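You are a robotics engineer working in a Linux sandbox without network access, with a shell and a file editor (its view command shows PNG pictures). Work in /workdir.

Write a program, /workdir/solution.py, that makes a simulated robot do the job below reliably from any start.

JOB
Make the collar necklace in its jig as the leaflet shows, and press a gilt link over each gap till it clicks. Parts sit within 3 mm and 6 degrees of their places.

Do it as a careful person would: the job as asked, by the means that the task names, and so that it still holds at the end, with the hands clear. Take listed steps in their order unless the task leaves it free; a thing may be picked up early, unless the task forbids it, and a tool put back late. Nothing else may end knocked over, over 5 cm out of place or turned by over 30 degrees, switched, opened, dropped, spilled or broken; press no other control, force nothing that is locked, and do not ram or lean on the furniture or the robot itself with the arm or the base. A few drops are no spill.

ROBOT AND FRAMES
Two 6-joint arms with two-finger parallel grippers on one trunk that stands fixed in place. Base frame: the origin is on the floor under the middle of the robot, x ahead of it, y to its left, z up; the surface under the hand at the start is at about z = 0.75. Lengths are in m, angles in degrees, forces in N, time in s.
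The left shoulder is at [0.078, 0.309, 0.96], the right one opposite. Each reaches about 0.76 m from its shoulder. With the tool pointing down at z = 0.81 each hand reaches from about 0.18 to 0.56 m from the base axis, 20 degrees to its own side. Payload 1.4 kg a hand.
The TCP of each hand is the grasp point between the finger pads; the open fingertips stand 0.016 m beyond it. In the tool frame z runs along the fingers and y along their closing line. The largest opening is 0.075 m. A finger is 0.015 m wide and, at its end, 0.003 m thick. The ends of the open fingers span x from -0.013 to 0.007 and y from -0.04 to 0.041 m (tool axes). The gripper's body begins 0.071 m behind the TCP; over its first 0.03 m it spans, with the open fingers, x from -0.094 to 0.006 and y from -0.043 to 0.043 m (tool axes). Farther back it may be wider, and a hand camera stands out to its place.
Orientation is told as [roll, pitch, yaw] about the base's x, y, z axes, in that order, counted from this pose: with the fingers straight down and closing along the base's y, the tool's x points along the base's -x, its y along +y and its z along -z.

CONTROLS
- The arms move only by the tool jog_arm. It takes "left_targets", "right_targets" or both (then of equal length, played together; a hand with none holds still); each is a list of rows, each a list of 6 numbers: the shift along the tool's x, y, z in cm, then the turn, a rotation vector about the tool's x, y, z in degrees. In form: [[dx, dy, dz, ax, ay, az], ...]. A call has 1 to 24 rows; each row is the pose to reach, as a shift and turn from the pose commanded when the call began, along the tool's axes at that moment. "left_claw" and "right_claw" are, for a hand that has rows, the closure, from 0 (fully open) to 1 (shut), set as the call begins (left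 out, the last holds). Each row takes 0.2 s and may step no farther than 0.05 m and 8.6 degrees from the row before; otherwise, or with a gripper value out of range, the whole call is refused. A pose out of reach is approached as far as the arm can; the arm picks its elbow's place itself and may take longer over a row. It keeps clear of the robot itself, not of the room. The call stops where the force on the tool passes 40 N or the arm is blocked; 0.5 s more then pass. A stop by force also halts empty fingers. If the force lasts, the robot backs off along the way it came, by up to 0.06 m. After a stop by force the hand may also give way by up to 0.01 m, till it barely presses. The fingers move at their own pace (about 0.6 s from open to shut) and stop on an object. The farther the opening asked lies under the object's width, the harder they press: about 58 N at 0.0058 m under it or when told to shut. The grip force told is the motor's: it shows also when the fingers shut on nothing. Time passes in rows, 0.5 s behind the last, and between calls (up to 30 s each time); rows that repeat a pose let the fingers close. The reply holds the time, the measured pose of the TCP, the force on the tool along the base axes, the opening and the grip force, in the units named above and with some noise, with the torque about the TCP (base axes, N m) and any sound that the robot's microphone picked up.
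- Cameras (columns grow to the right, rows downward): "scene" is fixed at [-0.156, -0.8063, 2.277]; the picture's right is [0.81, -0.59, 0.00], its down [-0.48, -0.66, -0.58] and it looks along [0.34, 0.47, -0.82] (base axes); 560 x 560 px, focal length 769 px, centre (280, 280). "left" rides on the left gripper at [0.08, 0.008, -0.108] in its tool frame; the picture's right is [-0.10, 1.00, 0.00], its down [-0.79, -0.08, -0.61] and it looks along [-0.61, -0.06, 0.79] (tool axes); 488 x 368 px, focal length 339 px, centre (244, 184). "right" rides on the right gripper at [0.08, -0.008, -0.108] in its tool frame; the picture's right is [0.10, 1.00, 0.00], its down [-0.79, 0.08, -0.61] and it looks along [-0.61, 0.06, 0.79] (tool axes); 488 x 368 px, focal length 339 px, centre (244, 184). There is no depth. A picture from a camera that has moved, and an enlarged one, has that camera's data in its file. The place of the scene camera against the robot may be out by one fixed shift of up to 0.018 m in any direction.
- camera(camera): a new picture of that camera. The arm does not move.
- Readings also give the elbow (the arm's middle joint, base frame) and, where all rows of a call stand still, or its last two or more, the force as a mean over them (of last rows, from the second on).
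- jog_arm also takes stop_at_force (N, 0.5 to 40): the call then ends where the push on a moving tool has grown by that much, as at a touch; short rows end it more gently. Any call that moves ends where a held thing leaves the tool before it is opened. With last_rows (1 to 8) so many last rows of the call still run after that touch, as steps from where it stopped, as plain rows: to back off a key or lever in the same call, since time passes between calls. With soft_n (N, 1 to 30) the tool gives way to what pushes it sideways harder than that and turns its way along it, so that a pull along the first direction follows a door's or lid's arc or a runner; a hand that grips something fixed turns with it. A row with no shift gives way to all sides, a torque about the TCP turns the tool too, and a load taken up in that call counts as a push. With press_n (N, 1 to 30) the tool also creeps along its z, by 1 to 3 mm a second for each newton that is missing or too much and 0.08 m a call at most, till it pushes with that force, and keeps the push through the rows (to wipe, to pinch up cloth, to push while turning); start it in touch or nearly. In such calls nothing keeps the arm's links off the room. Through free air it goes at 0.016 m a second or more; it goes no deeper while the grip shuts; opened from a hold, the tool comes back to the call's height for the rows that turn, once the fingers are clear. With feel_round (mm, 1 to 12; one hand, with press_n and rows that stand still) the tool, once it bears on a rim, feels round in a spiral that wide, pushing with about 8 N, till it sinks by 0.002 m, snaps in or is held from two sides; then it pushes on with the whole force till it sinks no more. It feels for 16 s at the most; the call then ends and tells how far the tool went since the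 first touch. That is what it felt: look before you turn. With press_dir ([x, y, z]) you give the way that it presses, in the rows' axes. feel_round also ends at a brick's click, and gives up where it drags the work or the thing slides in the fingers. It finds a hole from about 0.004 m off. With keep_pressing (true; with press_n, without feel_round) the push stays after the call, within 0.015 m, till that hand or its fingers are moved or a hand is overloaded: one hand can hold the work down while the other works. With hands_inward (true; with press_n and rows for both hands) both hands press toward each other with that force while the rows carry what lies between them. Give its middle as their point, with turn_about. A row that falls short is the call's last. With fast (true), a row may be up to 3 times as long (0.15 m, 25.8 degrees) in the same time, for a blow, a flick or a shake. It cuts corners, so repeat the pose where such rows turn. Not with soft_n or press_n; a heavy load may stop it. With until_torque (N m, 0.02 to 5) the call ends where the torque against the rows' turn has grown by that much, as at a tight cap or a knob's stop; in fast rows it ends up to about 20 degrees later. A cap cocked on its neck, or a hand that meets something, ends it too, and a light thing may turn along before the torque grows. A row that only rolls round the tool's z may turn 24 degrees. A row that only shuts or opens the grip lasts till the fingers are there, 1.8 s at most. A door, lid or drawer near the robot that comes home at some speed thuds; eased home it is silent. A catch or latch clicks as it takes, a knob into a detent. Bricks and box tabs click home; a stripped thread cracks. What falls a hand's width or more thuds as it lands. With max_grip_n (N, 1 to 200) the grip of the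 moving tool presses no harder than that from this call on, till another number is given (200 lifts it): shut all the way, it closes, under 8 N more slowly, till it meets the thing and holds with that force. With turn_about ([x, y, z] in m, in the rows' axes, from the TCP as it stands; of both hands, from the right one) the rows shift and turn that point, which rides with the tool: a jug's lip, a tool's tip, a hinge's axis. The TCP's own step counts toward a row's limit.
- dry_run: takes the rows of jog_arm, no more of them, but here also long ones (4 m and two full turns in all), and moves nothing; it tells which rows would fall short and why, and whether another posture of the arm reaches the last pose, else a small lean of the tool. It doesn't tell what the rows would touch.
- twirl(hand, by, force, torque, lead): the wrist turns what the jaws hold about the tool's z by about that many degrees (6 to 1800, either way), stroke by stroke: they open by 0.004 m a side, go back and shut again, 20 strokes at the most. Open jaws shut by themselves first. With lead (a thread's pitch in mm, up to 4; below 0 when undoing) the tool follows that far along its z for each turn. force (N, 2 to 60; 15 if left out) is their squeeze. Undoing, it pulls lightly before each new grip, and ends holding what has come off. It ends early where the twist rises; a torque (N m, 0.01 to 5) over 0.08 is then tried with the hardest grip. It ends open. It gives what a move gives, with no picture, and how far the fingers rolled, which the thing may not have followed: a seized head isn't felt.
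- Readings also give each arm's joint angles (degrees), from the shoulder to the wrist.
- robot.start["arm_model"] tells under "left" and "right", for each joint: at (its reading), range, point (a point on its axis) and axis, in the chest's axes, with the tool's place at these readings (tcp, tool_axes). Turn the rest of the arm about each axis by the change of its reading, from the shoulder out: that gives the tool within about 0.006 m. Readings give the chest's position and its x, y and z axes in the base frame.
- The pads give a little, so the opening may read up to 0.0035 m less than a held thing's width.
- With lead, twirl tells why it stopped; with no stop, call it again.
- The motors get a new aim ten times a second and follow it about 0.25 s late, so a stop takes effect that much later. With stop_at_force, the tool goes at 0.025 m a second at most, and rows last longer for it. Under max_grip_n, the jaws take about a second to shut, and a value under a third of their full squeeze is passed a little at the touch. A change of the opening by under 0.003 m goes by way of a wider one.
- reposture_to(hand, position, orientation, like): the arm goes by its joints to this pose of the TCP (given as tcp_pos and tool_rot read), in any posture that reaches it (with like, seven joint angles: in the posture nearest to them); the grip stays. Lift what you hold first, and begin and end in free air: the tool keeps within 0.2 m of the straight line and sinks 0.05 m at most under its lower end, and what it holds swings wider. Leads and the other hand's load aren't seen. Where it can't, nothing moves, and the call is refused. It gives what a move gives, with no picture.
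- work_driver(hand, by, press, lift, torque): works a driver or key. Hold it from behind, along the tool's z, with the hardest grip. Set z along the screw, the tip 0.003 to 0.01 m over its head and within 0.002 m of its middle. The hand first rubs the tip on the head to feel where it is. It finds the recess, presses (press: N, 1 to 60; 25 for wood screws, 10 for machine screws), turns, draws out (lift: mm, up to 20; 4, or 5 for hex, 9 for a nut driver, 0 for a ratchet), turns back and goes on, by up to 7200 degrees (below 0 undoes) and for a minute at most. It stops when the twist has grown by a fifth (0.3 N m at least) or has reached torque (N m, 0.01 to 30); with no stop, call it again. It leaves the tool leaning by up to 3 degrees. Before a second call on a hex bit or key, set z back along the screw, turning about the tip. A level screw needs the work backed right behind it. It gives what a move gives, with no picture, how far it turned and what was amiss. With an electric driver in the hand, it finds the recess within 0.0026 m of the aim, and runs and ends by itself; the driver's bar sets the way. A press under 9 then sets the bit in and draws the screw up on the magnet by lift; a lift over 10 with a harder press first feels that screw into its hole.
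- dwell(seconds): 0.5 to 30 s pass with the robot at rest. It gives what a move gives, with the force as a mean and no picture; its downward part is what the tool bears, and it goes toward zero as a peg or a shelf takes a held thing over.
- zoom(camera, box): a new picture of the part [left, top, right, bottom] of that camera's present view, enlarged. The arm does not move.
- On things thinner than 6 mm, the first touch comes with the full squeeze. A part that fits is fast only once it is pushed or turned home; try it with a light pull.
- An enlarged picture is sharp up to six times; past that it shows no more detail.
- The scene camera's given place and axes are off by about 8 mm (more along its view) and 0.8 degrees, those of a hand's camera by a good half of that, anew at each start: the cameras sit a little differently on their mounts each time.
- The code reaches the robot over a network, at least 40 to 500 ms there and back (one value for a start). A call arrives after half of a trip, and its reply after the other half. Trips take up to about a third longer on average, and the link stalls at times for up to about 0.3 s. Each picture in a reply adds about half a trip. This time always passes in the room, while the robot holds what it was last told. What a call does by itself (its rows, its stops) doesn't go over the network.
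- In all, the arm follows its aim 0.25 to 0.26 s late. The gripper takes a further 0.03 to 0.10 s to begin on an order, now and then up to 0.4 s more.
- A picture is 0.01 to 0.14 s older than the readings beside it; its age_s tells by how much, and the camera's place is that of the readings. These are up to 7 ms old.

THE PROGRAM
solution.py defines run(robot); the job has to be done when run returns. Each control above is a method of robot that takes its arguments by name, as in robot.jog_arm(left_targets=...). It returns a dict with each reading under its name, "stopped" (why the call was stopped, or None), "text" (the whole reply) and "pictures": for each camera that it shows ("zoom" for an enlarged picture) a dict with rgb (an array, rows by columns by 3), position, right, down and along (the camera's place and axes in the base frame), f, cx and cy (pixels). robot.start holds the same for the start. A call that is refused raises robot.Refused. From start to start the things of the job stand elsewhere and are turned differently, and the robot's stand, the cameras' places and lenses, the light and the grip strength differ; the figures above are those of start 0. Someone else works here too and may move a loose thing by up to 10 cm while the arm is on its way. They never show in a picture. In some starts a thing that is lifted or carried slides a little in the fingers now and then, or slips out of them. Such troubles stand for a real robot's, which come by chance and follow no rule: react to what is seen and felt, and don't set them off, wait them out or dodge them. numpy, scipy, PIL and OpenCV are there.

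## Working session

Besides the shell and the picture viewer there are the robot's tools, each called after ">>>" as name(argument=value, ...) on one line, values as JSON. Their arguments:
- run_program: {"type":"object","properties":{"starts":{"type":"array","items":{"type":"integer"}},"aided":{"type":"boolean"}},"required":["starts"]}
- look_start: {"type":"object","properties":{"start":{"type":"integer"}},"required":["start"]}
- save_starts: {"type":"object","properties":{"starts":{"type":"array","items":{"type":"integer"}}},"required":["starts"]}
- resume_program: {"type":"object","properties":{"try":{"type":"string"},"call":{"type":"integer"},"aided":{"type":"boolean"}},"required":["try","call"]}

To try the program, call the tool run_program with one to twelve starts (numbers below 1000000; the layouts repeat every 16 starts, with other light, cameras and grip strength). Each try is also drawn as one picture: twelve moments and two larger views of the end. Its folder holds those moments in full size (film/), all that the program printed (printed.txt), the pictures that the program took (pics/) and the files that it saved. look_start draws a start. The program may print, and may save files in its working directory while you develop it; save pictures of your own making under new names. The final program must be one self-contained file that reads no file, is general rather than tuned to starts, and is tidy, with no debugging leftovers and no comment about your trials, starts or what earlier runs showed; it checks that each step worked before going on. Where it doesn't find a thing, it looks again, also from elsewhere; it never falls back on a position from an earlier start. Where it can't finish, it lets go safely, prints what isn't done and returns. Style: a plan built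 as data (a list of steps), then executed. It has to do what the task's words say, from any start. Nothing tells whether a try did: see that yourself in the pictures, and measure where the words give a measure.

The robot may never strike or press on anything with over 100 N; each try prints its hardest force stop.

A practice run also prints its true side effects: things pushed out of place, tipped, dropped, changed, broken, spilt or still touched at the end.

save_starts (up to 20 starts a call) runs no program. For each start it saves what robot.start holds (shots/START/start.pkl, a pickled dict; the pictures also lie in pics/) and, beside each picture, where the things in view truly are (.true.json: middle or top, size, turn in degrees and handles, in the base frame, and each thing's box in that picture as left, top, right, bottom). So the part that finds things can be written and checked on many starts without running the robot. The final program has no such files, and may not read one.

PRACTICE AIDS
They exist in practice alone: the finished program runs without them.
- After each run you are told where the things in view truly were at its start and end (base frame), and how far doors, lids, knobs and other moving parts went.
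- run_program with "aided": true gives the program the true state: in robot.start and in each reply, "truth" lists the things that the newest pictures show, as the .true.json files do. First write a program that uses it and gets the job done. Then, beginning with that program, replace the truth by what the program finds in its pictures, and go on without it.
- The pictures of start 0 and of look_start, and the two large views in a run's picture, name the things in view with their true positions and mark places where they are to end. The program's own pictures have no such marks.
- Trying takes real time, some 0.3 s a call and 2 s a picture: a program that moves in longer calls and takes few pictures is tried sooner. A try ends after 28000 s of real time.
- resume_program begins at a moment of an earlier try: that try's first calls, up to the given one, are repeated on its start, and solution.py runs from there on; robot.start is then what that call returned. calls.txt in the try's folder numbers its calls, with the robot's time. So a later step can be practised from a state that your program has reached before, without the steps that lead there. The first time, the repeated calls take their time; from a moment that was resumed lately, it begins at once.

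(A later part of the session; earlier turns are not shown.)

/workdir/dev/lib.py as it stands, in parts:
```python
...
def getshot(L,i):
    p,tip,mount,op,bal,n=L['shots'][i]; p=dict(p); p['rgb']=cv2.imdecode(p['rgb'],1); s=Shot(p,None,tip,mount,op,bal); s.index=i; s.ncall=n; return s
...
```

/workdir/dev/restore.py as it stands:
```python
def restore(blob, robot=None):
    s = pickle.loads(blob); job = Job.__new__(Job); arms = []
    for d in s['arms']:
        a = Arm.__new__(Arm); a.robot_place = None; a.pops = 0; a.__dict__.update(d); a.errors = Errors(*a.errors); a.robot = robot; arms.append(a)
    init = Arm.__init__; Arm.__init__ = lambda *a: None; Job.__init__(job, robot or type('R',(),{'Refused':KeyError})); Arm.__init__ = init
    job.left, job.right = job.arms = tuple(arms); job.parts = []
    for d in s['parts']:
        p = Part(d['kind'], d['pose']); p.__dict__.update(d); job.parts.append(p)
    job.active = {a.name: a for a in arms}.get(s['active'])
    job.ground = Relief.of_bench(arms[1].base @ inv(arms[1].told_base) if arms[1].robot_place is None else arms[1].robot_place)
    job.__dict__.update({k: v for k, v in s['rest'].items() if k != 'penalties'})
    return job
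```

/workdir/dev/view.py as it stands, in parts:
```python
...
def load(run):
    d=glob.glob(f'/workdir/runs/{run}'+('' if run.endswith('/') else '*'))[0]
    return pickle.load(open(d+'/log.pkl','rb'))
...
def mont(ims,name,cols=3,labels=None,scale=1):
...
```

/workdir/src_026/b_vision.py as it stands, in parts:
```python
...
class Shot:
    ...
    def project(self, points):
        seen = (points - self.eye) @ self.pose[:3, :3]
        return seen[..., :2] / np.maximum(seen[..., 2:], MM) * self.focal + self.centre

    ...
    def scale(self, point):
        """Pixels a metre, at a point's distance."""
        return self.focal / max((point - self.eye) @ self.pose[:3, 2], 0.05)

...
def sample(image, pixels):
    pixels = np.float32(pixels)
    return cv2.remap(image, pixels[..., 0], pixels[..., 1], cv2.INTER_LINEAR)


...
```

```bash
cd /workdir; cat src/g_job.py; cat src/z_dev.py
```

```text
# ------------------------------------------------------------------------------------ doing the work

GRIP_FORCE = 25
TRIES = 8


class Job(Bench):
    """The actions of the plan."""

    def __init__(self, robot):
        super().__init__(robot)
        self.troubles = (Setback, robot.Refused, ValueError, cv2.error)
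        self.held = None  # the part in the active hand, with its pose in the tip's frame
        self.taken = None  # its pose there when it was taken, or when it was last seen to have slid
        self.last_move = None
        self.penalties = {kind: np.zeros((2, len(grasps.tip))) for kind, grasps in GRASPS.items()}

    def loose(self, kind):
        """The known parts of a kind that are not yet seated, the last seen first."""
        return [part for part in reversed(self.parts) if part.kind == kind and part.bearing is None]

    def seated(self, bearing):
        return next((part for part in self.parts if part.bearing == bearing), None)

    @property
    def clicks(self):
        return sum(arm.clicks for arm in self.arms)

    @property
    def fast_links(self):
        return self.clicks - sum(arm.pops for arm in self.arms)

    # -- taking and putting down

    def choose(self, kind, bearing):
        """The next move toward a seat; a part that lies loose on the jig is dealt with first."""
        goal = seat_of(kind, bearing) @ toe_in(kind)
        lengthwise = GRASPS[kind].width > 1.5 * SHAPES[kind].size[Y]

        def plan(planner, part, skew=0.0):
            penalties = self.penalties[kind] + np.where(lengthwise & (skew != 0), np.inf, 0)
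            return planner(self.arms, Part(kind, yawed(part.pose, skew)), goal, self.relief(part), penalties)

        parts = sorted(self.loose(kind), key=lambda p: (norm(p.place[:2]) > JIG_RADIUS, plan(direct_move, p)[0].cost))
        for skew, part in itertools.product(np.array([0, 15, -15, 30, -30, 45, -45]) * DEG, parts):
            move = plan(next_move, part, skew)._replace(part=part, skew=skew)
            if np.isfinite(move.cost):
                note('MOVE', kind, bearing, describe(move))
                return move
        for part in self.loose(kind):
            self.forget(part)
        raise Setback('no such part was found within reach')

    def pick(self, move):
        """Looks at the part once more from just above it, takes it and checks how it sits in the fingers."""
        arm, part = move.arm, move.part
        grasp, width, _ = (column[move.grasp] for column in GRASPS[part.kind])
        tip, self.last_move = yawed(part.pose, move.skew) @ grasp, move
        up = unit(UP - tip[:3, Y] * tip[Z, Y])
        self.take_turn(arm)
        arm.calibrate()
        arm.take_up_aim()
        arm.travel(arm.joints_for(arm.lifted(tip, HOVER * up)), self.airspace(), width + move.spare)
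        shot = arm.shoot(part.place, 0.12)
        self.forget(part)
        self.discount_known([shot])
        doubt, hidden = spread((3, 3, 1), (0.3, 0.3, 3)), self.relief().hides
        fit = max((fit_part(part.kind, part.pose, doubt, [shot], reaches, hidden) for reaches in (NEAR, AROUND)),
                  key=lambda f: f.share)
        note('hover', mm(motion_between(part.pose, fit.pose)), versus(part.kind, fit))
        if fit.share < 0.55:
            raise Setback('the part is no longer where it was')
        part.pose = yawed(fit.pose, move.skew)
        tip = part.pose @ grasp
        arm.settle(shift(*up * 0.012) @ tip, move.spare / MM / 6, 3, tries=4)
        arm.settle(tip, 1.3, 0.8)
        note('at grasp', mm(motion_between(tip, arm.tip)))
        if norm(motion_between(tip, arm.tip)[:3]) > 3 * MM:
            raise Setback('something keeps the fingers from the part')
        arm.set_jaws(0.0, max_grip_n=GRIP_FORCE)
        note('gripped', round(arm.opening / MM, 1), mm(motion_between(tip, arm.tip)))
        if abs(arm.opening - width) > 4.5 * MM:
            arm.set_jaws(width + move.spare)
            raise Setback('the fingers did not close on the part as meant')
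        self.taken = inv(arm.tip) @ part.pose
        self.taken[Y, 3] = inv(grasp)[Y, 3]
        self.held = Part(part.kind, self.taken)
        arm.slide(arm.lifted(tip, HOVER * up), 8 * MM)
        self.check_hold(0.1)

    def check_hold(self, width):
        """Measures how the held part sits in the fingers; gives the picture, with the part blanked."""
        arm, kind, before = self.active, self.held.kind, self.taken
        if arm.opening < 4 * MM:
            raise Setback('the part has slipped out of the fingers')
        shot = arm.shoot((arm.tip @ before)[:3, 3], width)
        views = [shot.seen_from(shot.tip)]
        fit = fit_part(kind, before, spread((1, 0.5, 1), (1, 2, 1)), views, NEAR)

        def merit(slid):
            return slid.share - 0.22 - 0.3 * norm(motion_between(before, slid.pose)[3:])

        if fit.share < 0.78:  # it may have slid, or turned between the pads
            guesses = turn(Y, np.array([0, -15, 15, -35, 35]) * DEG) @ before
            slid = max((fit_part(kind, guess, spread((3, 0.5, 3), (1, 5, 1)), views, FAR) for guess in guesses), key=merit)
            if merit(slid) > fit.share:
                fit, self.taken = slid, slid.pose
        note('hold', mm(motion_between(before, fit.pose)), versus(kind, fit._replace(pose=shot.tip @ fit.pose)))
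        if fit.share < 0.3:
            raise Setback('the part is not seen in the fingers')
        self.held.pose = fit.pose
        shot.blank(*Part(kind, shot.tip @ fit.pose).solids)
        return shot

    def tip_for(self, goal):
        """The hand's pose that puts the held part at a goal, a little tilted if the hand cannot be there otherwise."""
        arm, relief, middle = self.active, self.relief(), shift(*self.held.place)
        for tilt in np.array([0, 2, -2, 4, -4, 6, -6]) * DEG:
            tip = goal @ inv(self.held.pose) @ middle @ turn(Y, tilt) @ inv(middle)
            gap = min(hand_gap(relief, tip, arm.opening, 0), arm.body_gap(relief, tip, arm.opening))
            if arm.ease(tip) > 0 and gap > -2.5 * MM:
                return tip
        raise Setback('the part has slid too far in the fingers')

    def carry_over(self, tip):
        arm = self.active
        arm.travel(arm.joints_for(arm.lifted(tip, HOVER * UP)), self.airspace(), load=np.vstack(self.held.solids))

    def let_go(self):
        """Eases off, opens as wide as there is room for and lifts the hand."""
        arm, relief = self.active, self.relief()
        arm.ease_off()
        roomy = hand_gap(relief, shift(z=MM) @ arm.tip, arm.opening + SPARES[0], 1) > 0
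        arm.set_jaws(arm.opening + (SPARES[0] if roomy else RELEASE_SPARE))
        self.held = None
        self.hints.append(arm.tip[:2, 3])
        arm.rise(HOVER)

    def put_aside(self, move):
        """Puts the held part down with the hand turned as planned, and sees how it has come to lie."""
        arm, goal, meant = self.active, move.goal, Part(self.held.kind, move.goal)
        planned = goal @ GRASPS[meant.kind].tip[move.grasp]
        self.carry_over(planned)
        with contextlib.suppress(Setback):
            self.check_hold(0.1)
        actual = Part(meant.kind, planned @ self.held.pose)
        tip = shift(*(meant.place - actual.place)[:2], meant.bottom - actual.bottom) @ planned
        slotted = meant.kind == 'link' and goal[Z, Z] > 0.7 and self.ground.height(meant.place, 4) - meant.bottom > 3 * MM
        arm.settle(shift(z=9 * MM) @ tip, 0.8, 1.5)
        if slotted:
            arm.wiggle_down(shift(z=-MM) @ tip, 3 * MM * np.cross(goal[:3, X], UP))
        else:
            arm.slide(shift(z=-MM) @ tip, 2 * MM)
        self.let_go()
        self.examine(meant.kind, meant.place)

    def put_down_here(self):
        """Lowers the held part on to whatever is under it."""
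        arm, relief = self.active, self.relief()
        under_part = relief.gap(carried(arm.tip, np.vstack(self.held.solids))).min()
        arm.slide(shift(z=-min(under_part, hand_gap(relief, arm.tip, arm.opening, 1))) @ arm.tip)
        self.let_go()

    def fetch(self, kind, bearing):
        """Brings a part over its seat, taking it anew on the way if the hand cannot seat it otherwise."""
        for _ in range(8):
            if self.missing() - self.unfound and self.hints:
                self.search([self.hints[-1] + offset for offset in circle(0.05, 3)])
            if self.missing() - self.unfound or not self.loose(kind):
                self.survey()
            self.hints = []
            move = self.choose(kind, bearing)
            self.pick(move)
            if move.final:
                self.carry_over(self.tip_for(move.goal))
                return move.goal
            self.put_aside(move)
        raise Setback('the part could not be turned the right way')

    # -- seating

    def jig_in(self, shot):
        """The shift and turn by which a shot shows the jig, with its plaques, away from where it is thought to be."""
        relief, plaques = self.relief(), [part for part in self.parts if part.bearing in POCKETS]

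        def find_edges(shot, pose, reach):
            def hidden(test):
                return lambda points, eye: test(carried(JIG @ inv(pose), points), eye)

            found = [rim_edges(shot, pose, reach, hidden(relief.hides))]
            for part in plaques:
                local = inv(JIG) @ part.pose
                edges = outline_edges(shot, pose @ local, reach, part.kind, SHAPES[part.kind],
                                      hidden(relief.hides_in_pocket))
                found.append(edges._replace(points=carried(local, edges.points)))
            return Edges(*(np.concatenate(column) for column in zip(*found)))

        fit = refine(JIG, spread((2, 2, 1), (0.2, 0.2, 0.5)), [shot], find_edges, (5, 3, 2, 1.2, 1))
        note('jig', mm(motion_between(JIG, fit.pose)), round(fit.matched), fit.in_sight)
        self.active.note_sighting(shot, fit)
        return fit.pose @ inv(JIG)

    def jig_views(self, point, width=0.22):
        return [shot.seen_from(self.jig_in(shot)) for shot in self.close_ups(point, width)]

    def line_up(self, goal, way_in):
        """Brings the held part to the start of its way in, by a picture of it and the jig; gives the hand's last pose."""
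        arm = self.active
        arm.slide(shift(*way_in[:2], HOVER) @ goal @ inv(self.held.pose))
        tip = self.jig_in(self.check_hold(0.18)) @ self.tip_for(goal)
        arm.settle(shift(*way_in) @ tip, 0.8, 1.2)
        note('over', mm(motion_between(shift(*way_in) @ tip, arm.tip)))
        return tip

    def sits(self, kind, bearing, shots):
        """Whether shots show a part in its seat, and the fit that says so."""
        seat, corners = seat_of(kind, bearing), SHAPES[kind].solids[0]
        fit = fit_part(kind, seat, spread(3, 5), shots, hidden=self.relief(self.seated(bearing)).hides_in_pocket)
        note('SEAT', mm(motion_between(np.eye(4), inv(seat) @ fit.pose)), versus(kind, fit))
        out_by = norm(carried(fit.pose, corners) - carried(seat, corners), axis=1).max()
        return fit.share > 0.5 and out_by < (3.5 if kind == 'link' else 2.2) * MM, fit

    def confirm_seat(self, kind, bearing):
        """Looks from two sides at the part that was let go at a seat, and notes where it is."""
        seat = seat_of(kind, bearing)
        sits, fit = self.sits(kind, bearing, self.jig_views(seat[:3, 3]))
        if sits:
            self.parts.append(Part(kind, seat, bearing))
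            return
        if fit.share > 0.7:
            self.parts.append(Part(kind, fit.pose))
        else:
            self.examine(kind, seat[:3, 3])
        raise Setback('the part does not sit in its place')

    def lay(self, kind, bearing):
        """Sets a plaque's inner edge down inside its pocket, slides it home and lets the outer edge fall."""
        goal, seat = self.fetch(kind, bearing), seat_of(kind, bearing)
        arm, sideways, outward = self.active, seat[:3, X], seat[:3, Y]
        tip = self.line_up(goal, 4 * MM * outward + [0, 0, 5 * MM])
        arm.slide(shift(*4 * MM * outward[:2], -2.5 * MM) @ tip, 2 * MM)
        note('down', mm(motion_between(shift(*4 * MM * outward) @ tip, arm.tip)))
        shove = np.outer([0, 0, 0.2, 0.2, -0.2, -0.2, 0, 0], sideways) - np.outer([0, 0.3, 0.7, 1, 1, 1, 1, 1], outward)
        for newtons in (1.9, 3.2):
            if (tip - arm.tip)[:3, 3] @ outward < MM:
                arm.push(tip, newtons * (shove - [0, 0, 0.6]))
        self.let_go()
        self.confirm_seat(kind, bearing)

    def inspect(self):
        """Looks over all the plaques, and lays anew any that has left its pocket."""
        shots = self.jig_views(JIG[:3, 3], 0.3)
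        for bearing, kind in POCKETS.items():
            if self.seated(bearing) and not self.sits(kind, bearing, shots)[0]:
                self.forget(self.seated(bearing))
                self.confirm_seat(kind, bearing)
            if not self.seated(bearing):
                self.lay(kind, bearing)

    def feel_holes(self, tip, ahead):
        """Lowers the held link, brushing its pegs lightly to and fro over the holes; tells whether they went in."""
        arm, rows = self.active, np.arange(24)
        arm.wiggle_down(shift(z=3 * MM) @ tip, 2.5 * MM * ahead)
        note('down', mm(motion_between(tip, arm.tip)))
        if arm.tip[Z, 3] - tip[Z, 3] > 4 * MM:
            sway = np.interp(rows, (0, 12, 22), (0.1, 0.7, 0))
            arm.push(shift(z=6 * MM) @ tip, np.c_[sway * np.cos(rows), sway * np.sin(rows), -0.7 - 0.04 * rows])
        return arm.tip[Z, 3] - tip[Z, 3] < 5.6 * MM

    def press_home(self, clicks):
        """Presses, harder each time, till more than so many clicks are heard; gives False if the hand skids instead."""
        arm, start = self.active, self.active.tip
        for depth in (0.02, 0.035):
            if self.clicks == clicks:
                arm.slide(shift(z=-depth) @ start, 4 * MM)
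                note('pressed', mm(motion_between(start, arm.tip)))
            if self.clicks == clicks and norm((arm.tip - start)[:2, 3]) > 0.21 * depth:
                arm.ease_off()
                return False
        return True

    def tamp(self, bearing):
        """Presses with the shut fingers on a link that sits in its holes."""
        seat = seat_of('link', bearing)
        costs = np.array([access_costs(arm, TAMPS, seat[None], self.relief(), 0)[0] for arm in self.arms])
        if not np.isfinite(costs.min()):
            raise Setback('neither hand can press on the link')
        which, way = np.unravel_index(costs.argmin(), costs.shape)
        arm, tip = self.arms[which], seat @ TAMPS.tip[way]
        note('tamp', bearing, arm.name, costs.min())
        self.take_turn(arm)
        arm.travel(arm.joints_for(shift(z=0.02) @ tip), self.airspace(), 0.0)
        arm.settle(self.jig_in(arm.shoot(seat[:3, 3], 0.18)) @ tip, 0.9, 1.5)
        self.press_home(self.clicks)
        arm.ease_off()
        arm.rise(HOVER)

    def join(self, kind, bearing):
        """Puts a link's pegs into the holes beside a gap and presses it till it clicks."""
        if self.seated(bearing):
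            return
        goal, clicks, fast = self.fetch(kind, bearing), self.clicks, self.fast_links
        ahead = unit(self.active.tip[:3, X] * [1, 1, 0])  # the way in which the camera judges worst
        for offset in np.array([0, 2, -2, 0.7, -0.7]) * MM:
            tip = self.line_up(shift(*offset * ahead) @ goal, (0, 0, PEG_LENGTH + 2 * MM))
            if (self.feel_holes(tip, ahead) or self.clicks > clicks) and self.press_home(clicks):
                break
        else:
            raise Setback('the pegs do not find the holes')
        self.let_go()
        if self.fast_links > fast:
            self.parts.append(Part(kind, seat_of(kind, bearing), bearing))
            return
        self.confirm_seat(kind, bearing)
        for _ in range(2):
            if self.fast_links <= fast:
                self.tamp(bearing)
        if self.clicks == clicks:
            self.forget(self.seated(bearing))
            self.examine(kind, goal[:3, 3])
            raise Setback('the link does not click')

    def secure(self):
        """Presses the links again, one after the other, as long as one has been heard to come out."""
        gaps = [step.bearing for step in PLAN if step.action == 'join']
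        for gap in gaps:
            if self.fast_links < len(gaps):
                self.tamp(gap)
        if self.fast_links < len(gaps):
            raise Setback('a link has come out and does not click again')

    def withdraw(self):
        self.take_turn(None)

    # -- setbacks

    def recover(self):
        """Empties the hand after a setback; a part that is still held goes back to where it came from."""
        arm, move, self.last_move = self.active, self.last_move, None
        if move:
            tips = GRASPS[move.part.kind].tip
            alike = norm((tips - tips[move.grasp])[:, :3, :3], axis=(1, 2)) < 0.15
            self.penalties[move.part.kind][self.arms.index(move.arm), alike] += 2
        if self.held:
            arm.ease_off()
            self.hints.append(arm.tip[:2, 3])
            if arm.opening < 4 * MM:
                self.held = None
            elif move:
                self.put_aside(move._replace(goal=move.part.pose))
            else:
                self.put_down_here()

    def carry_out(self, step):
        """Tries a step until it has worked; tells whether it has."""
        for _ in range(TRIES):
            try:
                self.recover()
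                getattr(self, step.action)(*(value for value in step[1:] if value is not None))
                self.last_move = None
                return True
            except self.troubles as trouble:
                note('SETBACK', *step, trouble, '' if isinstance(trouble, Setback) else traceback.format_exc())
                print(f'{in_words(step)}: {trouble}')
        return False


def in_words(step):
    return ' '.join(str(value) for value in step if value is not None)


def run(robot):
    job = Job(robot)
    for index, step in enumerate(PLAN):
        note(job, step)
        if not job.carry_out(step):
            print('Not done:', '; '.join(in_words(undone) for undone in PLAN[index:-1]))
            job.carry_out(PLAN[-1])
            return
    print('Done: nine plaques lie in their pockets and nine links have clicked.')
# ===== DEV LOGGING
import pickle, time, traceback
np.set_printoptions(linewidth=200, suppress=True, precision=1)
LOG = dict(calls=[], shots=[], notes=[], fits=[], states=[])
def mm(v): return np.r_[v[:3] / MM, v[3:] / DEG]
import re
JS={0:(.461,0),1:(.461,-.05),2:(.361,-.1),3:(.511,0),4:(.461,-.1),5:(.511,0),6:(.411,0),7:(.511,-.05),8:(.461,.05),9:(.361,-.05),10:(.411,0),11:(.511,.05),12:(.461,.05),13:(.461,0),14:(.511,-.05)}
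G = {}; CAP = 1700
def jigpos():
    b = G['job']; J = np.r_[-(b.left.errors.base[:2] + b.right.errors.base[:2]) / 2, 0]
    return ((J - [.011, 0, 0]) / .05).round() * .05 + [.011, 0, 0]
def versus(kind, fit):
    T = fit.pose; P = (T @ shift(z=-.004 * (kind == 'link')))[:3, 3]
    s = f"share {fit.share:.2f}/{fit.in_sight} at {(T[:3, 3] / MM).round(1)} tilt {np.arccos(T[2, 2].clip(-1, 1)) / DEG:.0f}"
    tr = [t for t in G['spy'].truth or [] if ('link' if kind == 'link' else 'plaque') in t['name']]
    if tr:
        t = min(tr, key=lambda t: norm(t['centre'] - jigpos() - P)); m = 180 if kind == 'link' else 360
        s += f" err {((P + jigpos() - t['centre']) / MM).round(1)} yaw {(np.arctan2(T[1, 0], T[0, 0]) / DEG - t['yaw'] + 20 * T[2, 2] * (kind == 'link') + m / 2) % m - m / 2:.1f} truetilt {t['tilt']}"
    return s
def describe(m):
    g = GRASPS[m.part.kind]; a, b = m.part.pose @ g.tip[m.grasp], m.goal @ g.tip[m.grasp]
    return f"from {(m.part.place / MM).round()} up {m.part.pose[2, 2]:.2f} cost {m.cost:.1f} {m.arm.name} g{m.grasp} w{g.width[m.grasp] / MM:.0f}+{m.spare / MM:.0f} p{np.arcsin(a[2, 0]) / DEG:.0f}>{np.arcsin(b[2, 0]) / DEG:.0f} " + (f'SKEW{m.skew / DEG:.0f} ' if m.skew else '') + ('final' if m.final else f"via {(m.goal[:3, 3] / MM).round()} up {m.goal[2, 2]:.2f}")
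def snapshot(job):
    return dict(arms=[{k: (tuple(v) if k == 'errors' else v) for k, v in vars(a).items() if k != 'robot'} for a in job.arms],
                parts=[dict(vars(p)) for p in job.parts], active=job.active and job.active.name,
                rest={k: v for k, v in vars(job).items() if k not in ('arms', 'left', 'right', 'parts', 'active', 'ground', 'held', 'robot', 'troubles', 'last_move')})
def note(*a):
    if isinstance(a[0], Job):
        G['job'] = a[0]; LOG['states'].append((len(LOG['calls']), tuple(a[1]), pickle.dumps(snapshot(a[0]))))
        a = ('STEP', *a[1], 'cpu', round(time.process_time()))
    if isinstance(a[0], dict):
        odd = [l for l in a[0]['text'].split('\n') if not re.match('clock|left_|right_|chest|truth|\\w+ joints allow|stopped|stops so far', l)]
        if not odd and not a[0]['stopped']: return
        a = ('REPLY', a[0]['stopped'], odd, a[0][a[1].name + '_wrist_force'])
    LOG['notes'].append(f"[{len(LOG['calls'])}/{len(LOG['shots'])}] " + ' '.join(str(x) for x in a))
class Spy:
    def __init__(s, robot):
        s.robot = robot; s.start = robot.start; s.Refused = robot.Refused; LOG['start'] = robot.start; s.truth = robot.start.get('truth'); G['spy'] = s
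    def __getattr__(s, name):
        def call(**k):
            assert len(LOG['calls']) < CAP
            r = getattr(s.robot, name)(**k)
            if r.get('truth'): s.truth = r['truth']
            LOG['calls'].append((name, k, {a: b for a, b in r.items() if a != 'pictures'})); s.last = r
            return r
        return call
_shot_init = Shot.__init__
def _init(s, picture, posture, tip, mount, opening, balance):
    _shot_init(s, picture, posture, tip, mount, opening, balance); s.index = len(LOG['shots'])
    p = dict(picture); p['rgb'] = cv2.imencode('.png', picture['rgb'])[1]
    LOG['shots'].append((p, tip, mount, opening, balance, len(LOG['calls'])))
Shot.__init__ = _init
_refine = refine
def refine(guess, doubt, shots, find_edges, reaches_mm):
    f = _refine(guess, doubt, shots, find_edges, reaches_mm)
    import sys
    fr = sys._getframe(1); kind = fr.f_locals.get('kind') if fr.f_code.co_name == 'fit_part' else None
    who = (fr.f_back if kind else fr).f_code.co_name
    LOG['fits'].append(dict(who=who, kind=kind, shots=[s.index for s in shots], cams=[s.pose for s in shots], guess=guess, pose=f.pose, matched=f.matched, n=f.in_sight))
    return f
def dump():
    pickle.dump(LOG, open('log.pkl', 'wb')); open('notes.txt', 'w').write(re.sub(' +', ' ', '\n'.join(LOG['notes'])) + '\n')
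def run(robot):
    try: main(Spy(robot))
    except Exception: note(traceback.format_exc()); print(traceback.format_exc()[-400:])
    finally: dump()
```

```bash
cd /workdir; for s in 44 112 149 114; do echo == $s; grep -n -B9 -A3 SETBACK runs/026_start$s/notes.txt | cut -c1-190; done; ls runs/026_start44; ls shots | tr '\n' ' '; ls shots/101 shots/101/pics
```

```text
== 44
193-[424/135] down [ 0.8 -0.2 3.1 0.1 -0.1 0.2]
194-[425/135] REPLY None ['heard: snap'] [-1.4, 0.8, 8.5]
195-[425/135] pressed [ 0.1 0.1 -4.6 -0.1 -0.3 0.1]
196-[428/135] STEP join link 80 cpu 68
197-[428/135] MOVE link 80 from [ 82. -187. 772.] up 0.97 cost 1.6 right g501 w29+14 p-30>-40 final
198-[432/136] hover [-1. 0.5 0.5 -0. -0. -0.9] share 0.75/69 at [ 80.7 -186. 772.2] tilt 14 err [-0.2 0.9 0.4] yaw -1.9 truetilt 16
199-[434/136] at grasp [-1.1 -0.3 -0.5 0. 0.2 0.1]
200-[435/136] gripped 28.1 [-0.6 0.3 -0.7 0.2 0. -0. ]
201-[437/137] hold [ 0.3 0.2 0.6 -0.5 -20. 0.6] share 0.79/50 at [ 76.6 -192.3 802.7] tilt 16 err [ 1.7 -0.4 -0.1] yaw -1.0 truetilt 17
202:[437/137] SETBACK join link 80 the part has slid too far in the fingers 
203-[440/138] hold [ 0. -0. -0.1 -0.3 -0.6 0.2] share 0.90/51 at [ 82. -188.2 806.5] tilt 17 err [ 1.2 -0.2 -0.3] yaw -1.3 truetilt 17
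204-[449/140] examine link [ 81. -186. 772.] share 0.91/122 at [ 81.2 -186.2 771.2] tilt 16 err [ 1.3 -0.2 -0.7] yaw -0.6 truetilt 15
205-[449/140] MOVE link 80 from [ 81. -186. 771.] up 0.96 cost 1.6 left g511 w29+14 p-40>-30 final
== 112
297-[621/169] down [-0. 0.1 4. 0. 0.1 0.1]
298-[622/169] push [-0.8 -1. -3.9 -0.3 0.3 0.1]
299-[623/169] REPLY None ['heard: snap'] [-1.0, -2.1, 7.3]
300-[623/169] pressed [ 0.7 0.8 -1.9 0.2 -0. -0.3]
301-[626/169] STEP join link -120 cpu 105
302-[626/169] MOVE link -120 from [ 111. -235. 771.] up 1.00 cost 1.7 right g519 w29+14 p-25>-25 final
303-[629/170] hover [ 4.4 4.8 1.1 -0. -0.1 4.6] share 0.56/69 at [ 115. -230.6 771.8] tilt 0 err [-3. -4.6 3.8] yaw 15.2 truetilt 90
304-[633/170] at grasp [ 0.8 -0.3 0.2 -0. -0.1 -0. ]
305-[634/170] gripped 0.0 [ 1.9 -0.9 -0. -0.1 -0.3 0.1]
306:[635/170] SETBACK join link -120 the fingers did not close on the part as meant 
307-[642/173] spots link [[49, 118, -223], [27, 58, 36], [26, 64, 18], [15, 82, -43], [13, 92, -11], [13, 88, 54], [12, 60, -21]]
308-[646/175] examine link [ 118. -224. 768.] share 0.90/157 at [ 121.5 -223. 764. ] tilt 90 err [ 1.4 -0.5 0. ] yaw -0.3 truetilt 90
309-[646/175] MOVE link -120 from [ 122. -223. 764.] up -0.00 cost 16.5 right g421 w29+8 p-30>-30 via [-135. -210. 764.] up 0.00
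== 149
169-[439/137] hold [ 0.5 -0. 0.9 -0. -0.5 0. ] share 0.94/108 at [-134.7 110.3 791.6] tilt 1 err [ 0.3 1.3 -0.4] yaw 0.1 truetilt 0
170-[442/138] hold [ 0.4 0.1 1. -0.2 -0.5 -0.1] share 0.88/106 at [ 68.7 -31.4 797. ] tilt 5 err [ -2.3 -1.4 -12. ] yaw 0.4 truetilt 6
171-[442/138] jig [ 1.1 -4.1 -2.3 -0.1 0. -0.3] 46 282
172-[445/138] over [ 0.4 0.3 -0.4 -0.1 0. 0.2]
173-[446/138] down [ 1. 0.6 4.1 0.2 -0.3 -0. ]
174-[447/138] push [-1.6 0.9 3.6 0.3 0.3 0.2]
175-[454/140] jig [ 1.4 1.2 -0.4 0.3 -0. -0.4] 491 574
176-[454/140] jig [ 1.3 -0.5 -1.3 -0. 0. -0. ] 212 291
177-[454/140] SEAT [ 4.7 -0.4 1.5 -1.4 -2.3 -0.5] share 0.71/230 at [ 72. -31.2 776.9] tilt 3 err [-0. 0.8 -0.1] yaw 0.5 truetilt 3
178:[454/140] SETBACK lay yellow -20 the part does not sit in its place 
179-[454/140] MOVE yellow -20 from [ 72. -31. 777.] up 1.00 cost 4.7 right g31 w34+14 p-38>-40 final
180-[457/141] hover [ 2.8 -0.6 0.3 -0.1 -0. -0.3] share 0.86/99 at [ 74.7 -31.8 777.3] tilt 3 err [2.7 0.2 0.3] yaw 0.2 truetilt 3
181-[459/141] at grasp [-0.1 -0.7 -0.2 0. -0. -0. ]
== 114
90-[269/96] push [ 1.5 -0.8 -1.2 -0.4 -0.3 -0.2]
91-[276/98] jig [ 1.2 -0.3 -0.8 0.1 0.1 0. ] 113 148
92-[276/98] jig [ 0.6 0.3 -1. -0. 0. 0.2] 83 115
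93-[276/98] SEAT [ 0. -0.5 0. 0.3 0.2 -0.1] share 0.99/223 at [-13.6 77. 775.4] tilt 0 err [-0.6 1. 0.4] yaw -0.1 truetilt 0
94-[276/98] STEP lay green -100 cpu 65
95-[276/98] MOVE green -100 from [-182. 26. 757.] up 1.00 cost 33.1 left g194 w34+8 p25>25 SKEW-45 via [ 0. 0. 775.] up 1.00
96-[280/99] hover [-1.1 -0.6 2.8 0. 0. 0.1] share 0.87/100 at [-183.1 25.3 759.8] tilt 0 err [-1.1 0.3 -1.2] yaw 0.1 truetilt 20
97-[281/99] REPLY None ["left hand out of reach, approached as far as the arm can: row 6 (row 6: the arm would meet the robot's body; short by 0.005 m and 0.0 degrees)"] [-0.4, 0.6, 0.7]
98-[290/99] at grasp [-0.8 1.9 3. 0.5 0.3 0. ]
99:[290/99] SETBACK lay green -100 something keeps the fingers from the part 
100-[297/102] spots green [[40, -177, 28]]
101-[301/104] examine green [-178. 28. 768.] share 0.79/325 at [-183. 25.4 761.1] tilt 20 err [-0. 0.4 0.1] yaw 0.4 truetilt 20
102-[301/104] MOVE green -100 from [-183. 25. 761.] up 0.94 cost 9.5 right g355 w59+14 p20>30 via [ 0. 0. 778.] up 0.98
--
167-[423/132] down [-0.4 -0.4 -0.4 0.1 0.1 -0.1]
168-[424/132] push [-0.7 -0.9 -0.3 -0. 0.3 -0.1]
169-[425/132] push [-1.7 -1.3 -0.3 -0.1 0.4 -0.1]
170-[432/134] jig [ 1.3 0.3 -0.6 0.1 -0.1 -0.2] 180 229
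171-[432/134] jig [ 0.8 0.4 -0.5 -0.1 -0. 0. ] 166 200
172-[432/134] SEAT [0.2 0.1 0.3 0. 0.5 0.5] share 1.00/229 at [ 74.1 26.7 775.7] tilt 1 err [0.1 0.7 0.7] yaw 0.5 truetilt 0
173-[432/134] STEP lay yellow -20 cpu 143
174-[432/134] MOVE yellow -20 from [ 29. 277. 763.] up 1.00 cost 2.1 right g34 w34+14 p-25>-25 final
175-[435/135] hover [0. 0. 0. 0. 0. 0.] share 0.00/148 at [ 28.8 277.3 763. ] tilt 0 err [55.8 47.3 0. ] yaw 2.4 truetilt 0
176:[435/135] SETBACK lay yellow -20 the part is no longer where it was 
177-[444/138] spots yellow [[44, -19, 234]]
178-[448/140] examine yellow [-20. 234. 768.] share 0.98/313 at [-28.3 230.2 763.1] tilt 0 err [-1.3 0.2 0.1] yaw 0.5 truetilt 0
179-[448/140] MOVE yellow -20 from [-28. 230. 763.] up 1.00 cost 1.2 right g37 w34+14 p-10>-10 final
calls.txt
film
film.png
log.pkl
notes.txt
pics
printed.txt
solution.py
0 1 10 101 102 103 104 105 106 107 108 109 11 110 111 112 113 114 115 116 117 118 119 12 120 121 122 123 124 125 126 127 128 129 13 130 131 132 133 134 135 136 137 138 139 14 140 141 142 143 144 145 146 147 148 149 15 150 151 152 153 154 155 156 157 158 159 2 3 4 44 5 6 7 8 9 shots/101:
pics
start.pkl

shots/101/pics:
000_left.json
000_left.png
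000_left.true.json
000_right.json
000_right.png
000_right.true.json
000_scene.json
000_scene.png
000_scene.true.json
```

```bash
cd /workdir; cat dev/lib.py; cat dev/sh.py; cat dev/cr.py; cat dev/ed.py; cat shots/101/pics/*scene*.true.json | head -c 3000
```

```text
import glob,pickle,sys,time
exec(''.join(open(f).read() for f in sorted(glob.glob('/workdir/src/[a-y]_*.py'))))
from view import load,pics,mont
np.set_printoptions(linewidth=200,suppress=True,precision=2)
def toolpose(e,h):
    T=shift(*e[h+'_tcp_pos']); T[:3,:3]=Rotation.from_euler('xyz',e[h+'_tool_rot'],degrees=True).as_matrix()@np.diag([-1,1,-1]); return T@TIP_FROM_TCP
def campose(p):
    T=shift(*p['position']); T[:3,:3]=Rotation.from_matrix(np.array([p['right'],p['down'],p['along']]).T).as_matrix(); return T
def dots(im,u,col,k=1):
    for p in u: cv2.circle(im,(int(round((p[0]+.5)*k*4-2)),int(round((p[1]+.5)*k*4-2))),3,col,-1,cv2.LINE_AA,2)
def img(shot): return np.ascontiguousarray(shot.rgb.clip(0,255).astype(np.uint8))
def mm(v): return np.r_[v[:3]/MM,v[3:]/DEG]
def getshot(L,i):
    p,tip,mount,op,bal,n=L['shots'][i]; p=dict(p); p['rgb']=cv2.imdecode(p['rgb'],1); s=Shot(p,None,tip,mount,op,bal); s.index=i; s.ncall=n; return s
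def overlay(s,kind,pose,im=None,col=(0,255,255)):
    im=img(s) if im is None else im
    dots(im,s.project(outline_probes(s,SHAPES[kind],pose)[0]) if kind else s.project(carried(pose,RIMS.mean(1))),col); return im
def crop(im,c,r):
    c=np.clip(c,0,[im.shape[1],im.shape[0]]).astype(int); return cv2.copyMakeBorder(im,r,r,r,r,0)[c[1]:c[1]+2*r,c[0]:c[0]+2*r]
def note(*a): pass
def versus(*a): return ''
JS={0:(.461,0),1:(.461,-.05),2:(.361,-.1),3:(.511,0),4:(.461,-.1),5:(.511,0),6:(.411,0),7:(.511,-.05),8:(.461,.05),9:(.361,-.05),10:(.411,0),11:(.511,.05),12:(.461,.05),13:(.461,0),14:(.511,-.05),15:(.461,0)}
def scatter(panels,cols=3,w=360,h=260):
    ims=[];lab=[]
    C=[(220,0,0),(0,150,0),(0,0,230),(200,130,0),(150,0,180),(0,160,170),(90,90,90),(255,100,160)]
    for title,sets in panels:
        A=np.vstack(sets); lo,hi=np.percentile(A,.2,0),np.percentile(A,99.8,0); im=np.full((h,w,3),255,np.uint8)
        f=lambda p:((p-lo)/(hi-lo+1e-9)*[w-20,-(h-20)]+[10,h-10])
        o=f(np.zeros(2)).astype(int); cv2.line(im,(0,o[1]),(w,o[1]),(170,170,170)); cv2.line(im,(o[0],0),(o[0],h),(170,170,170))
        for s,c in zip(sets,C*9):
            for p in f(s).astype(int): cv2.circle(im,tuple(map(int,p)),1,c,-1)
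        cv2.rectangle(im,(0,0),(w-1,h-1),(0,0,0)); cv2.putText(im,f'{title} x {lo[0]:.2f}..{hi[0]:.2f} y {lo[1]:.2f}..{hi[1]:.2f}',(5,h-4),0,.42,(0,0,0),1,cv2.LINE_AA); ims.append(im); lab.append('')
    mont(ims,'a',cols,lab,1)
exec(open('/workdir/dev/restore.py').read())
from lib import *
# sh.py cols scale RUN:i,j,k ...   (negative index: no overlay)
ims=[];lab=[]
for a in sys.argv[3:]:
    run,idx=a.split(':'); L=load(run.replace('_','_start')+'/')
    for i in eval('['+idx+']'):
        s=getshot(L,abs(i)); im=img(s); F=[f for f in L['fits'] if i in f['shots']]
        R=[f for f in F if f['who']=='fitted']
        if R: F=[f for f in F if f['who']!='fitted']+[max(R,key=lambda f:f['matched']-.5*f['n'])]
        for f in F:
            s.pose=f['cams'][f['shots'].index(i)]; overlay(s,f['kind'],f['pose'],im,(0,255,255) if f['kind'] else (255,0,255))
        ims.append(im); lab.append(f'{run}:{abs(i)}')
mont(ims,'a',int(sys.argv[1]),lab,float(sys.argv[2]))
from lib import *
# cr.py cols size_px radius_mm RUN:i,j  -> crops round the last part fit in each shot (negative: no overlay)
ims=[];lab=[]; S=int(sys.argv[2]); rad=float(sys.argv[3])*MM
for a in sys.argv[4:]:
    run,idx=a.split(':'); L=load(run.replace('_','_start')+'/')
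    for i in eval('['+idx+']'):
        s=getshot(L,abs(i)); F=[f for f in L['fits'] if abs(i) in f['shots'] and f['kind']]
        f=max(F,key=lambda f:f['matched']-.5*f['n']); s.pose=f['cams'][f['shots'].index(abs(i))]
        c=s.project(f['pose'][:3,3]); r=rad*s.scale(f['pose'][:3,3]); k=S/2/r
        im=cv2.warpAffine(img(s),np.array([[k,0,S/2-k*c[0]],[0,k,S/2-k*c[1]]]),(S,S),flags=cv2.INTER_CUBIC)
        if i>0: dots(im,(s.project(outline_probes(s,SHAPES[f['kind']],f['pose'])[0])-c)*k+S/2,(0,255,255))
        ims.append(im); lab.append(f'{run}:{abs(i)}')
mont(ims,'a',int(sys.argv[1]),lab,1)
def sub(f,*pairs):
    import glob
    p=glob.glob('/workdir/src/'+f+'_*.py')[0]; s=open(p).read()
    for a,b in zip(pairs[::2],pairs[1::2]):
        assert s.count(a)==1,(s.count(a),a); s=s.replace(a,b)
    open(p,'w').write(s)
{"time_s": 0.0, "things": [{"name": "centre plaque", "centre": [0.37, -0.277, 0.763], "size": [0.06, 0.057, 0.011], "yaw": -36.0, "tilt": 0, "foot_top_z": [0.758, 0.769], "box": [352, 198, 385, 219]}, {"name": "painted plaque", "centre": [0.535, 0.335, 0.763], "size": [0.06, 0.034, 0.011], "yaw": 63.0, "tilt": 0, "foot_top_z": [0.758, 0.769], "box": [121, 373, 159, 404]}, {"name": "painted plaque", "centre": [0.601, 0.16, 0.763], "size": [0.06, 0.034, 0.011], "yaw": 179.0, "tilt": 0, "foot_top_z": [0.758, 0.769], "box": [144, 295, 178, 318]}, {"name": "painted plaque", "centre": [0.356, 0.319, 0.763], "size": [0.06, 0.034, 0.011], "yaw": 11.0, "tilt": 0, "foot_top_z": [0.758, 0.769], "box": [226, 402, 266, 429]}, {"name": "painted plaque", "centre": [0.433, 0.372, 0.763], "size": [0.06, 0.034, 0.011], "yaw": 85.0, "tilt": 15, "foot_top_z": [0.75, 0.777], "box": [167, 408, 204, 447]}, {"name": "painted plaque", "centre": [0.463, 0.223, 0.763], "size": [0.06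, 0.034, 0.011], "yaw": -109.0, "tilt": 0, "foot_top_z": [0.758, 0.769], "box": [194, 337, 230, 366]}, {"name": "painted plaque", "centre": [0.561, 0.251, 0.763], "size": [0.06, 0.034, 0.011], "yaw": 180.0, "tilt": 0, "foot_top_z": [0.758, 0.769], "box": [136, 334, 172, 360]}, {"name": "painted plaque", "centre": [0.355, 0.241, 0.763], "size": [0.06, 0.034, 0.011], "yaw": 52.0, "tilt": 0, "foot_top_z": [0.758, 0.769], "box": [255, 367, 292, 395]}, {"name": "painted plaque", "centre": [0.624, 0.34, 0.763], "size": [0.06, 0.034, 0.011], "yaw": 93.0, "tilt": 0, "foot_top_z": [0.758, 0.769], "box": [70, 360, 105, 390]}, {"name": "gilt link", "centre": [0.597, -0.358, 0.766], "size": [0.031, 0.021, 0.017], "yaw": 77.0, "tilt": 0, "foot_top_z": [0.758, 0.775]}, {"name": "gilt link", "centre": [0.671, -0.216, 0.764], "size": [0.031, 0.021, 0.017], "yaw": 109.0, "tilt": 90, "foot_top_z": [0.746, 0.783], "box": [218, 184, 227, 198]}, {"name": "gilt link", "centre": [0.674, -0.299, 0.758], "size": [0.031, 0.021, 0.017], "yaw": 117.0, "tilt": 180, "foot_top_z": [0.75, 0.767], "box": [234, 169, 243, 181]}, {"name": "gilt link", "centre": [0.35, -0.088, 0.766], "size": [0.031, 0.021, 0.017], "yaw": 79.0, "tilt": 0, "foot_top_z": [0.758, 0.775], "box": [339, 253, 354, 266]}, {"name": "gilt link", "centre": [0.487, -0.179, 0.768], "size": [0.031, 0.021, 0.017], "yaw": -39.0, "tilt": 0, "foot_top_z": [0.76, 0.777]}, {"name": "gilt link", "centre": [0.537, -0.345, 0.764], "size": [0.031, 0.021, 0.017], "yaw": -140.0, "tilt": 90, "foot_top_z": [0.749, 0.779]}, {"name": "gilt link", "centre": [0.425, -0.351, 0.766], "size": [0.031, 0.021, 0.017], "yaw": -180.0, "tilt": 0, "foot_top_z": [0.758, 0.775], "box": [348, 178, 361, 189]}]}
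```

View /workdir/runs/026_start149/film.png

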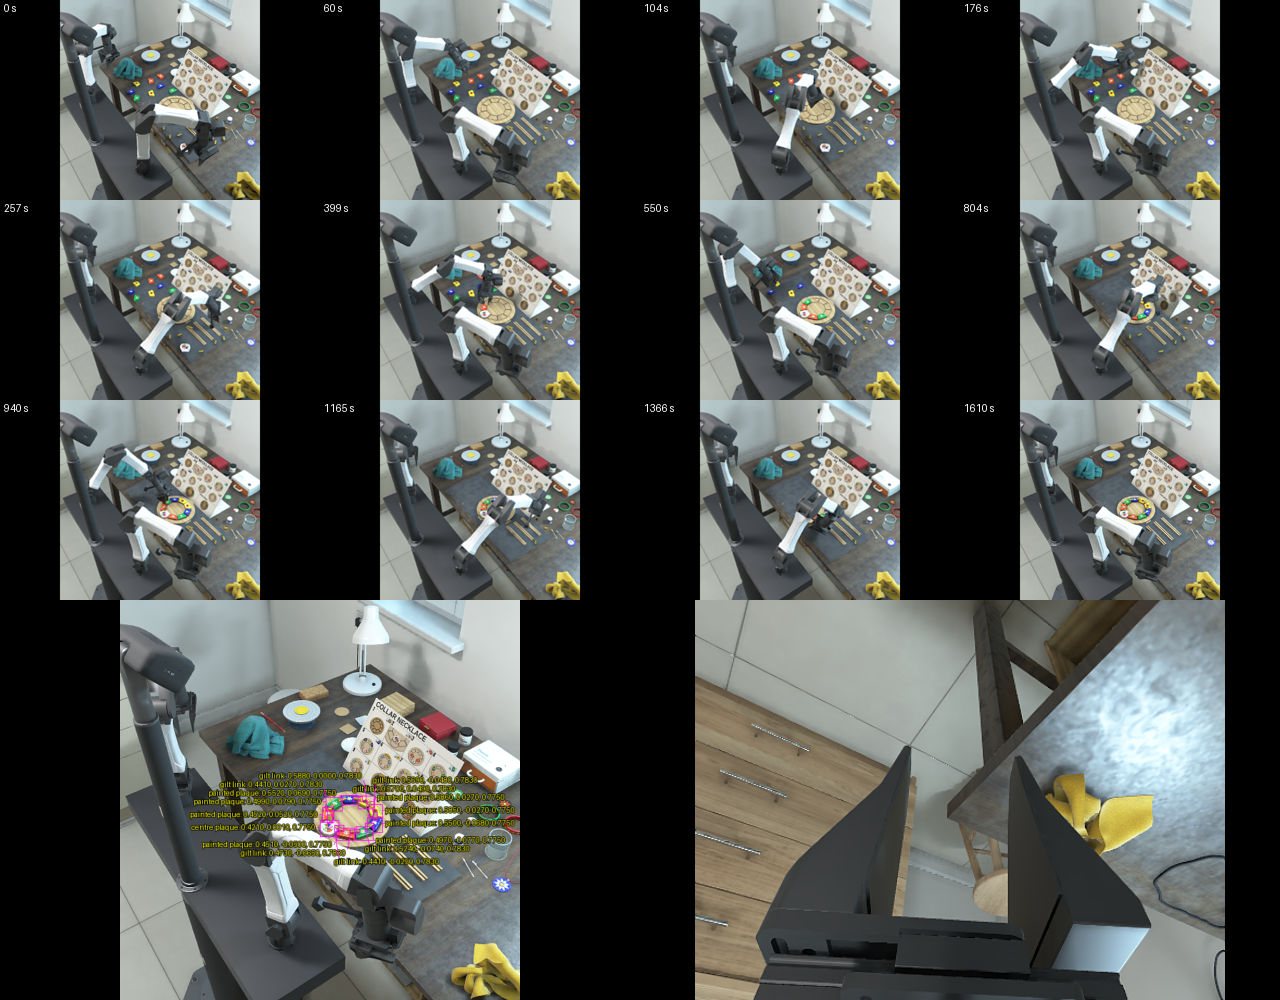

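```bash
cd /workdir/dev; cat view.py; cat > t70.py <<'E'
from lib import *
# leaflet crops: rectified from the best shot of each run
import os
runs=sorted(glob.glob('/workdir/runs/02[0126]_start*'))
ims=[];lab=[]
for r in runs:
    try: L=load(os.path.basename(r)+'/')
    except Exception as e: print(r,e); continue
    u,v=np.meshgrid(np.linspace(.245,-.185,260),np.linspace(1,0,180))
    P=np.dstack([.137+v*(.29-.137),u,.76+v*.26])
    best=None
    for i in range(min(40,len(L['shots']))):
        s=getshot(L,i)
        if i<3: continue
        px=s.project(P); f=sample(s.free,px.clip(-1e4,1e4)); 
        sc=f[40:170,40:220].mean()
        if best is None or sc>best[0]: best=(sc,sample(s.rgb,px.clip(-1e4,1e4)))
    ims.append(np.ascontiguousarray(best[1].clip(0,255).astype(np.uint8))); lab.append(os.path.basename(r))
mont(ims,'a',6,lab,1)
E
python3 t70.py
```

```text
import pickle,sys,glob,numpy as np,cv2
from PIL import Image
def load(run):
    d=glob.glob(f'/workdir/runs/{run}'+('' if run.endswith('/') else '*'))[0]
    return pickle.load(open(d+'/log.pkl','rb'))
def pics(L): return [(i,e['tag'],list(e['pictures'].values())[0]) for i,e in enumerate(L) if e['tag'].startswith(('cam','zoom'))]
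def mont(ims,name,cols=3,labels=None,scale=1):
    if scale!=1: ims=[cv2.resize(i,None,fx=scale,fy=scale,interpolation=cv2.INTER_AREA) for i in ims]
    H=max(i.shape[0] for i in ims);W=max(i.shape[1] for i in ims)
    cols=min(cols,len(ims)); rows=(len(ims)+cols-1)//cols
    M=np.zeros((rows*H,cols*W,3),np.uint8)
    for k,i in enumerate(ims):
        y,x=k//cols*H,k%cols*W
        if i.ndim==2: i=np.dstack([i]*3)
        M[y:y+i.shape[0],x:x+i.shape[1]]=i
        if labels: cv2.putText(M,str(labels[k]),(x+3,y+14),0,0.45,(255,0,255),1)
    Image.fromarray(M).save('/workdir/pics/'+name+'.png')
if __name__=='__main__':
    P=pics(load(sys.argv[1]))
    if len(sys.argv)>3: P=eval('P['+sys.argv[3]+']')
    mont([p['rgb'] for _,_,p in P],sys.argv[2],int(sys.argv[4]) if len(sys.argv)>4 else 3,[f'{i} {t}' for i,t,_ in P],float(sys.argv[5]) if len(sys.argv)>5 else 1)
```

View /workdir/pics/a.png

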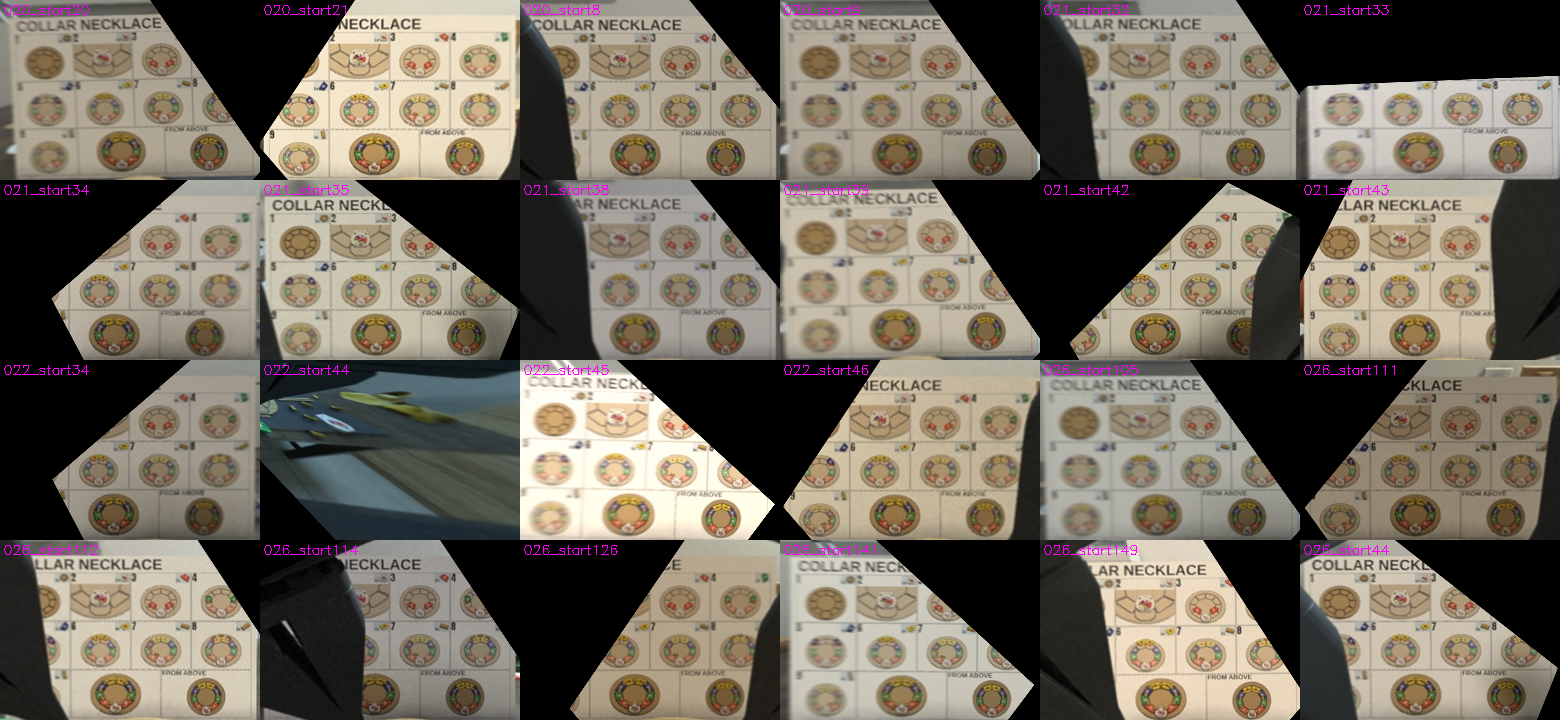

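```bash
cd /workdir/dev; cat > t71.py <<'E'
from lib import *
import os
runs=sorted(glob.glob('/workdir/runs/02[0126]_start*'))
u,v=np.meshgrid(np.linspace(.245,-.185,1400),np.linspace(.6,0,620))
P=np.dstack([.137+v*(.29-.137),u,.76+v*.26])
c=[]
for r in runs:
    if '022_start44' in r: continue
    L=load(os.path.basename(r)+'/')
    for i in range(3,min(40,len(L['shots']))):
        s=getshot(L,i)
        px=s.project(P[::10,::10]); f=sample(s.free,px.clip(-1e4,1e4))
        c.append((f.mean()**3*s.scale(P[300,700]),r,i))
c.sort(reverse=True); ims=[]
for sc,r,i in c[:2]:
    s=getshot(load(os.path.basename(r)+'/'),i); ims.append(sample(s.rgb,s.project(P)).clip(0,255).astype(np.uint8))
mont(ims,'a',1,None,1)
E
python3 t71.py; ls /workdir/pics | head -50; ls /workdir/runs | head -5; ls /workdir/runs/001*/pics | head -30
```

```text
a.png
b.png
c.png
m0.png
m1.png
002_start1
003_start0
004_start7
005_start14
006_start0ls: cannot access '/workdir/runs/001*/pics': No such file or directory
```

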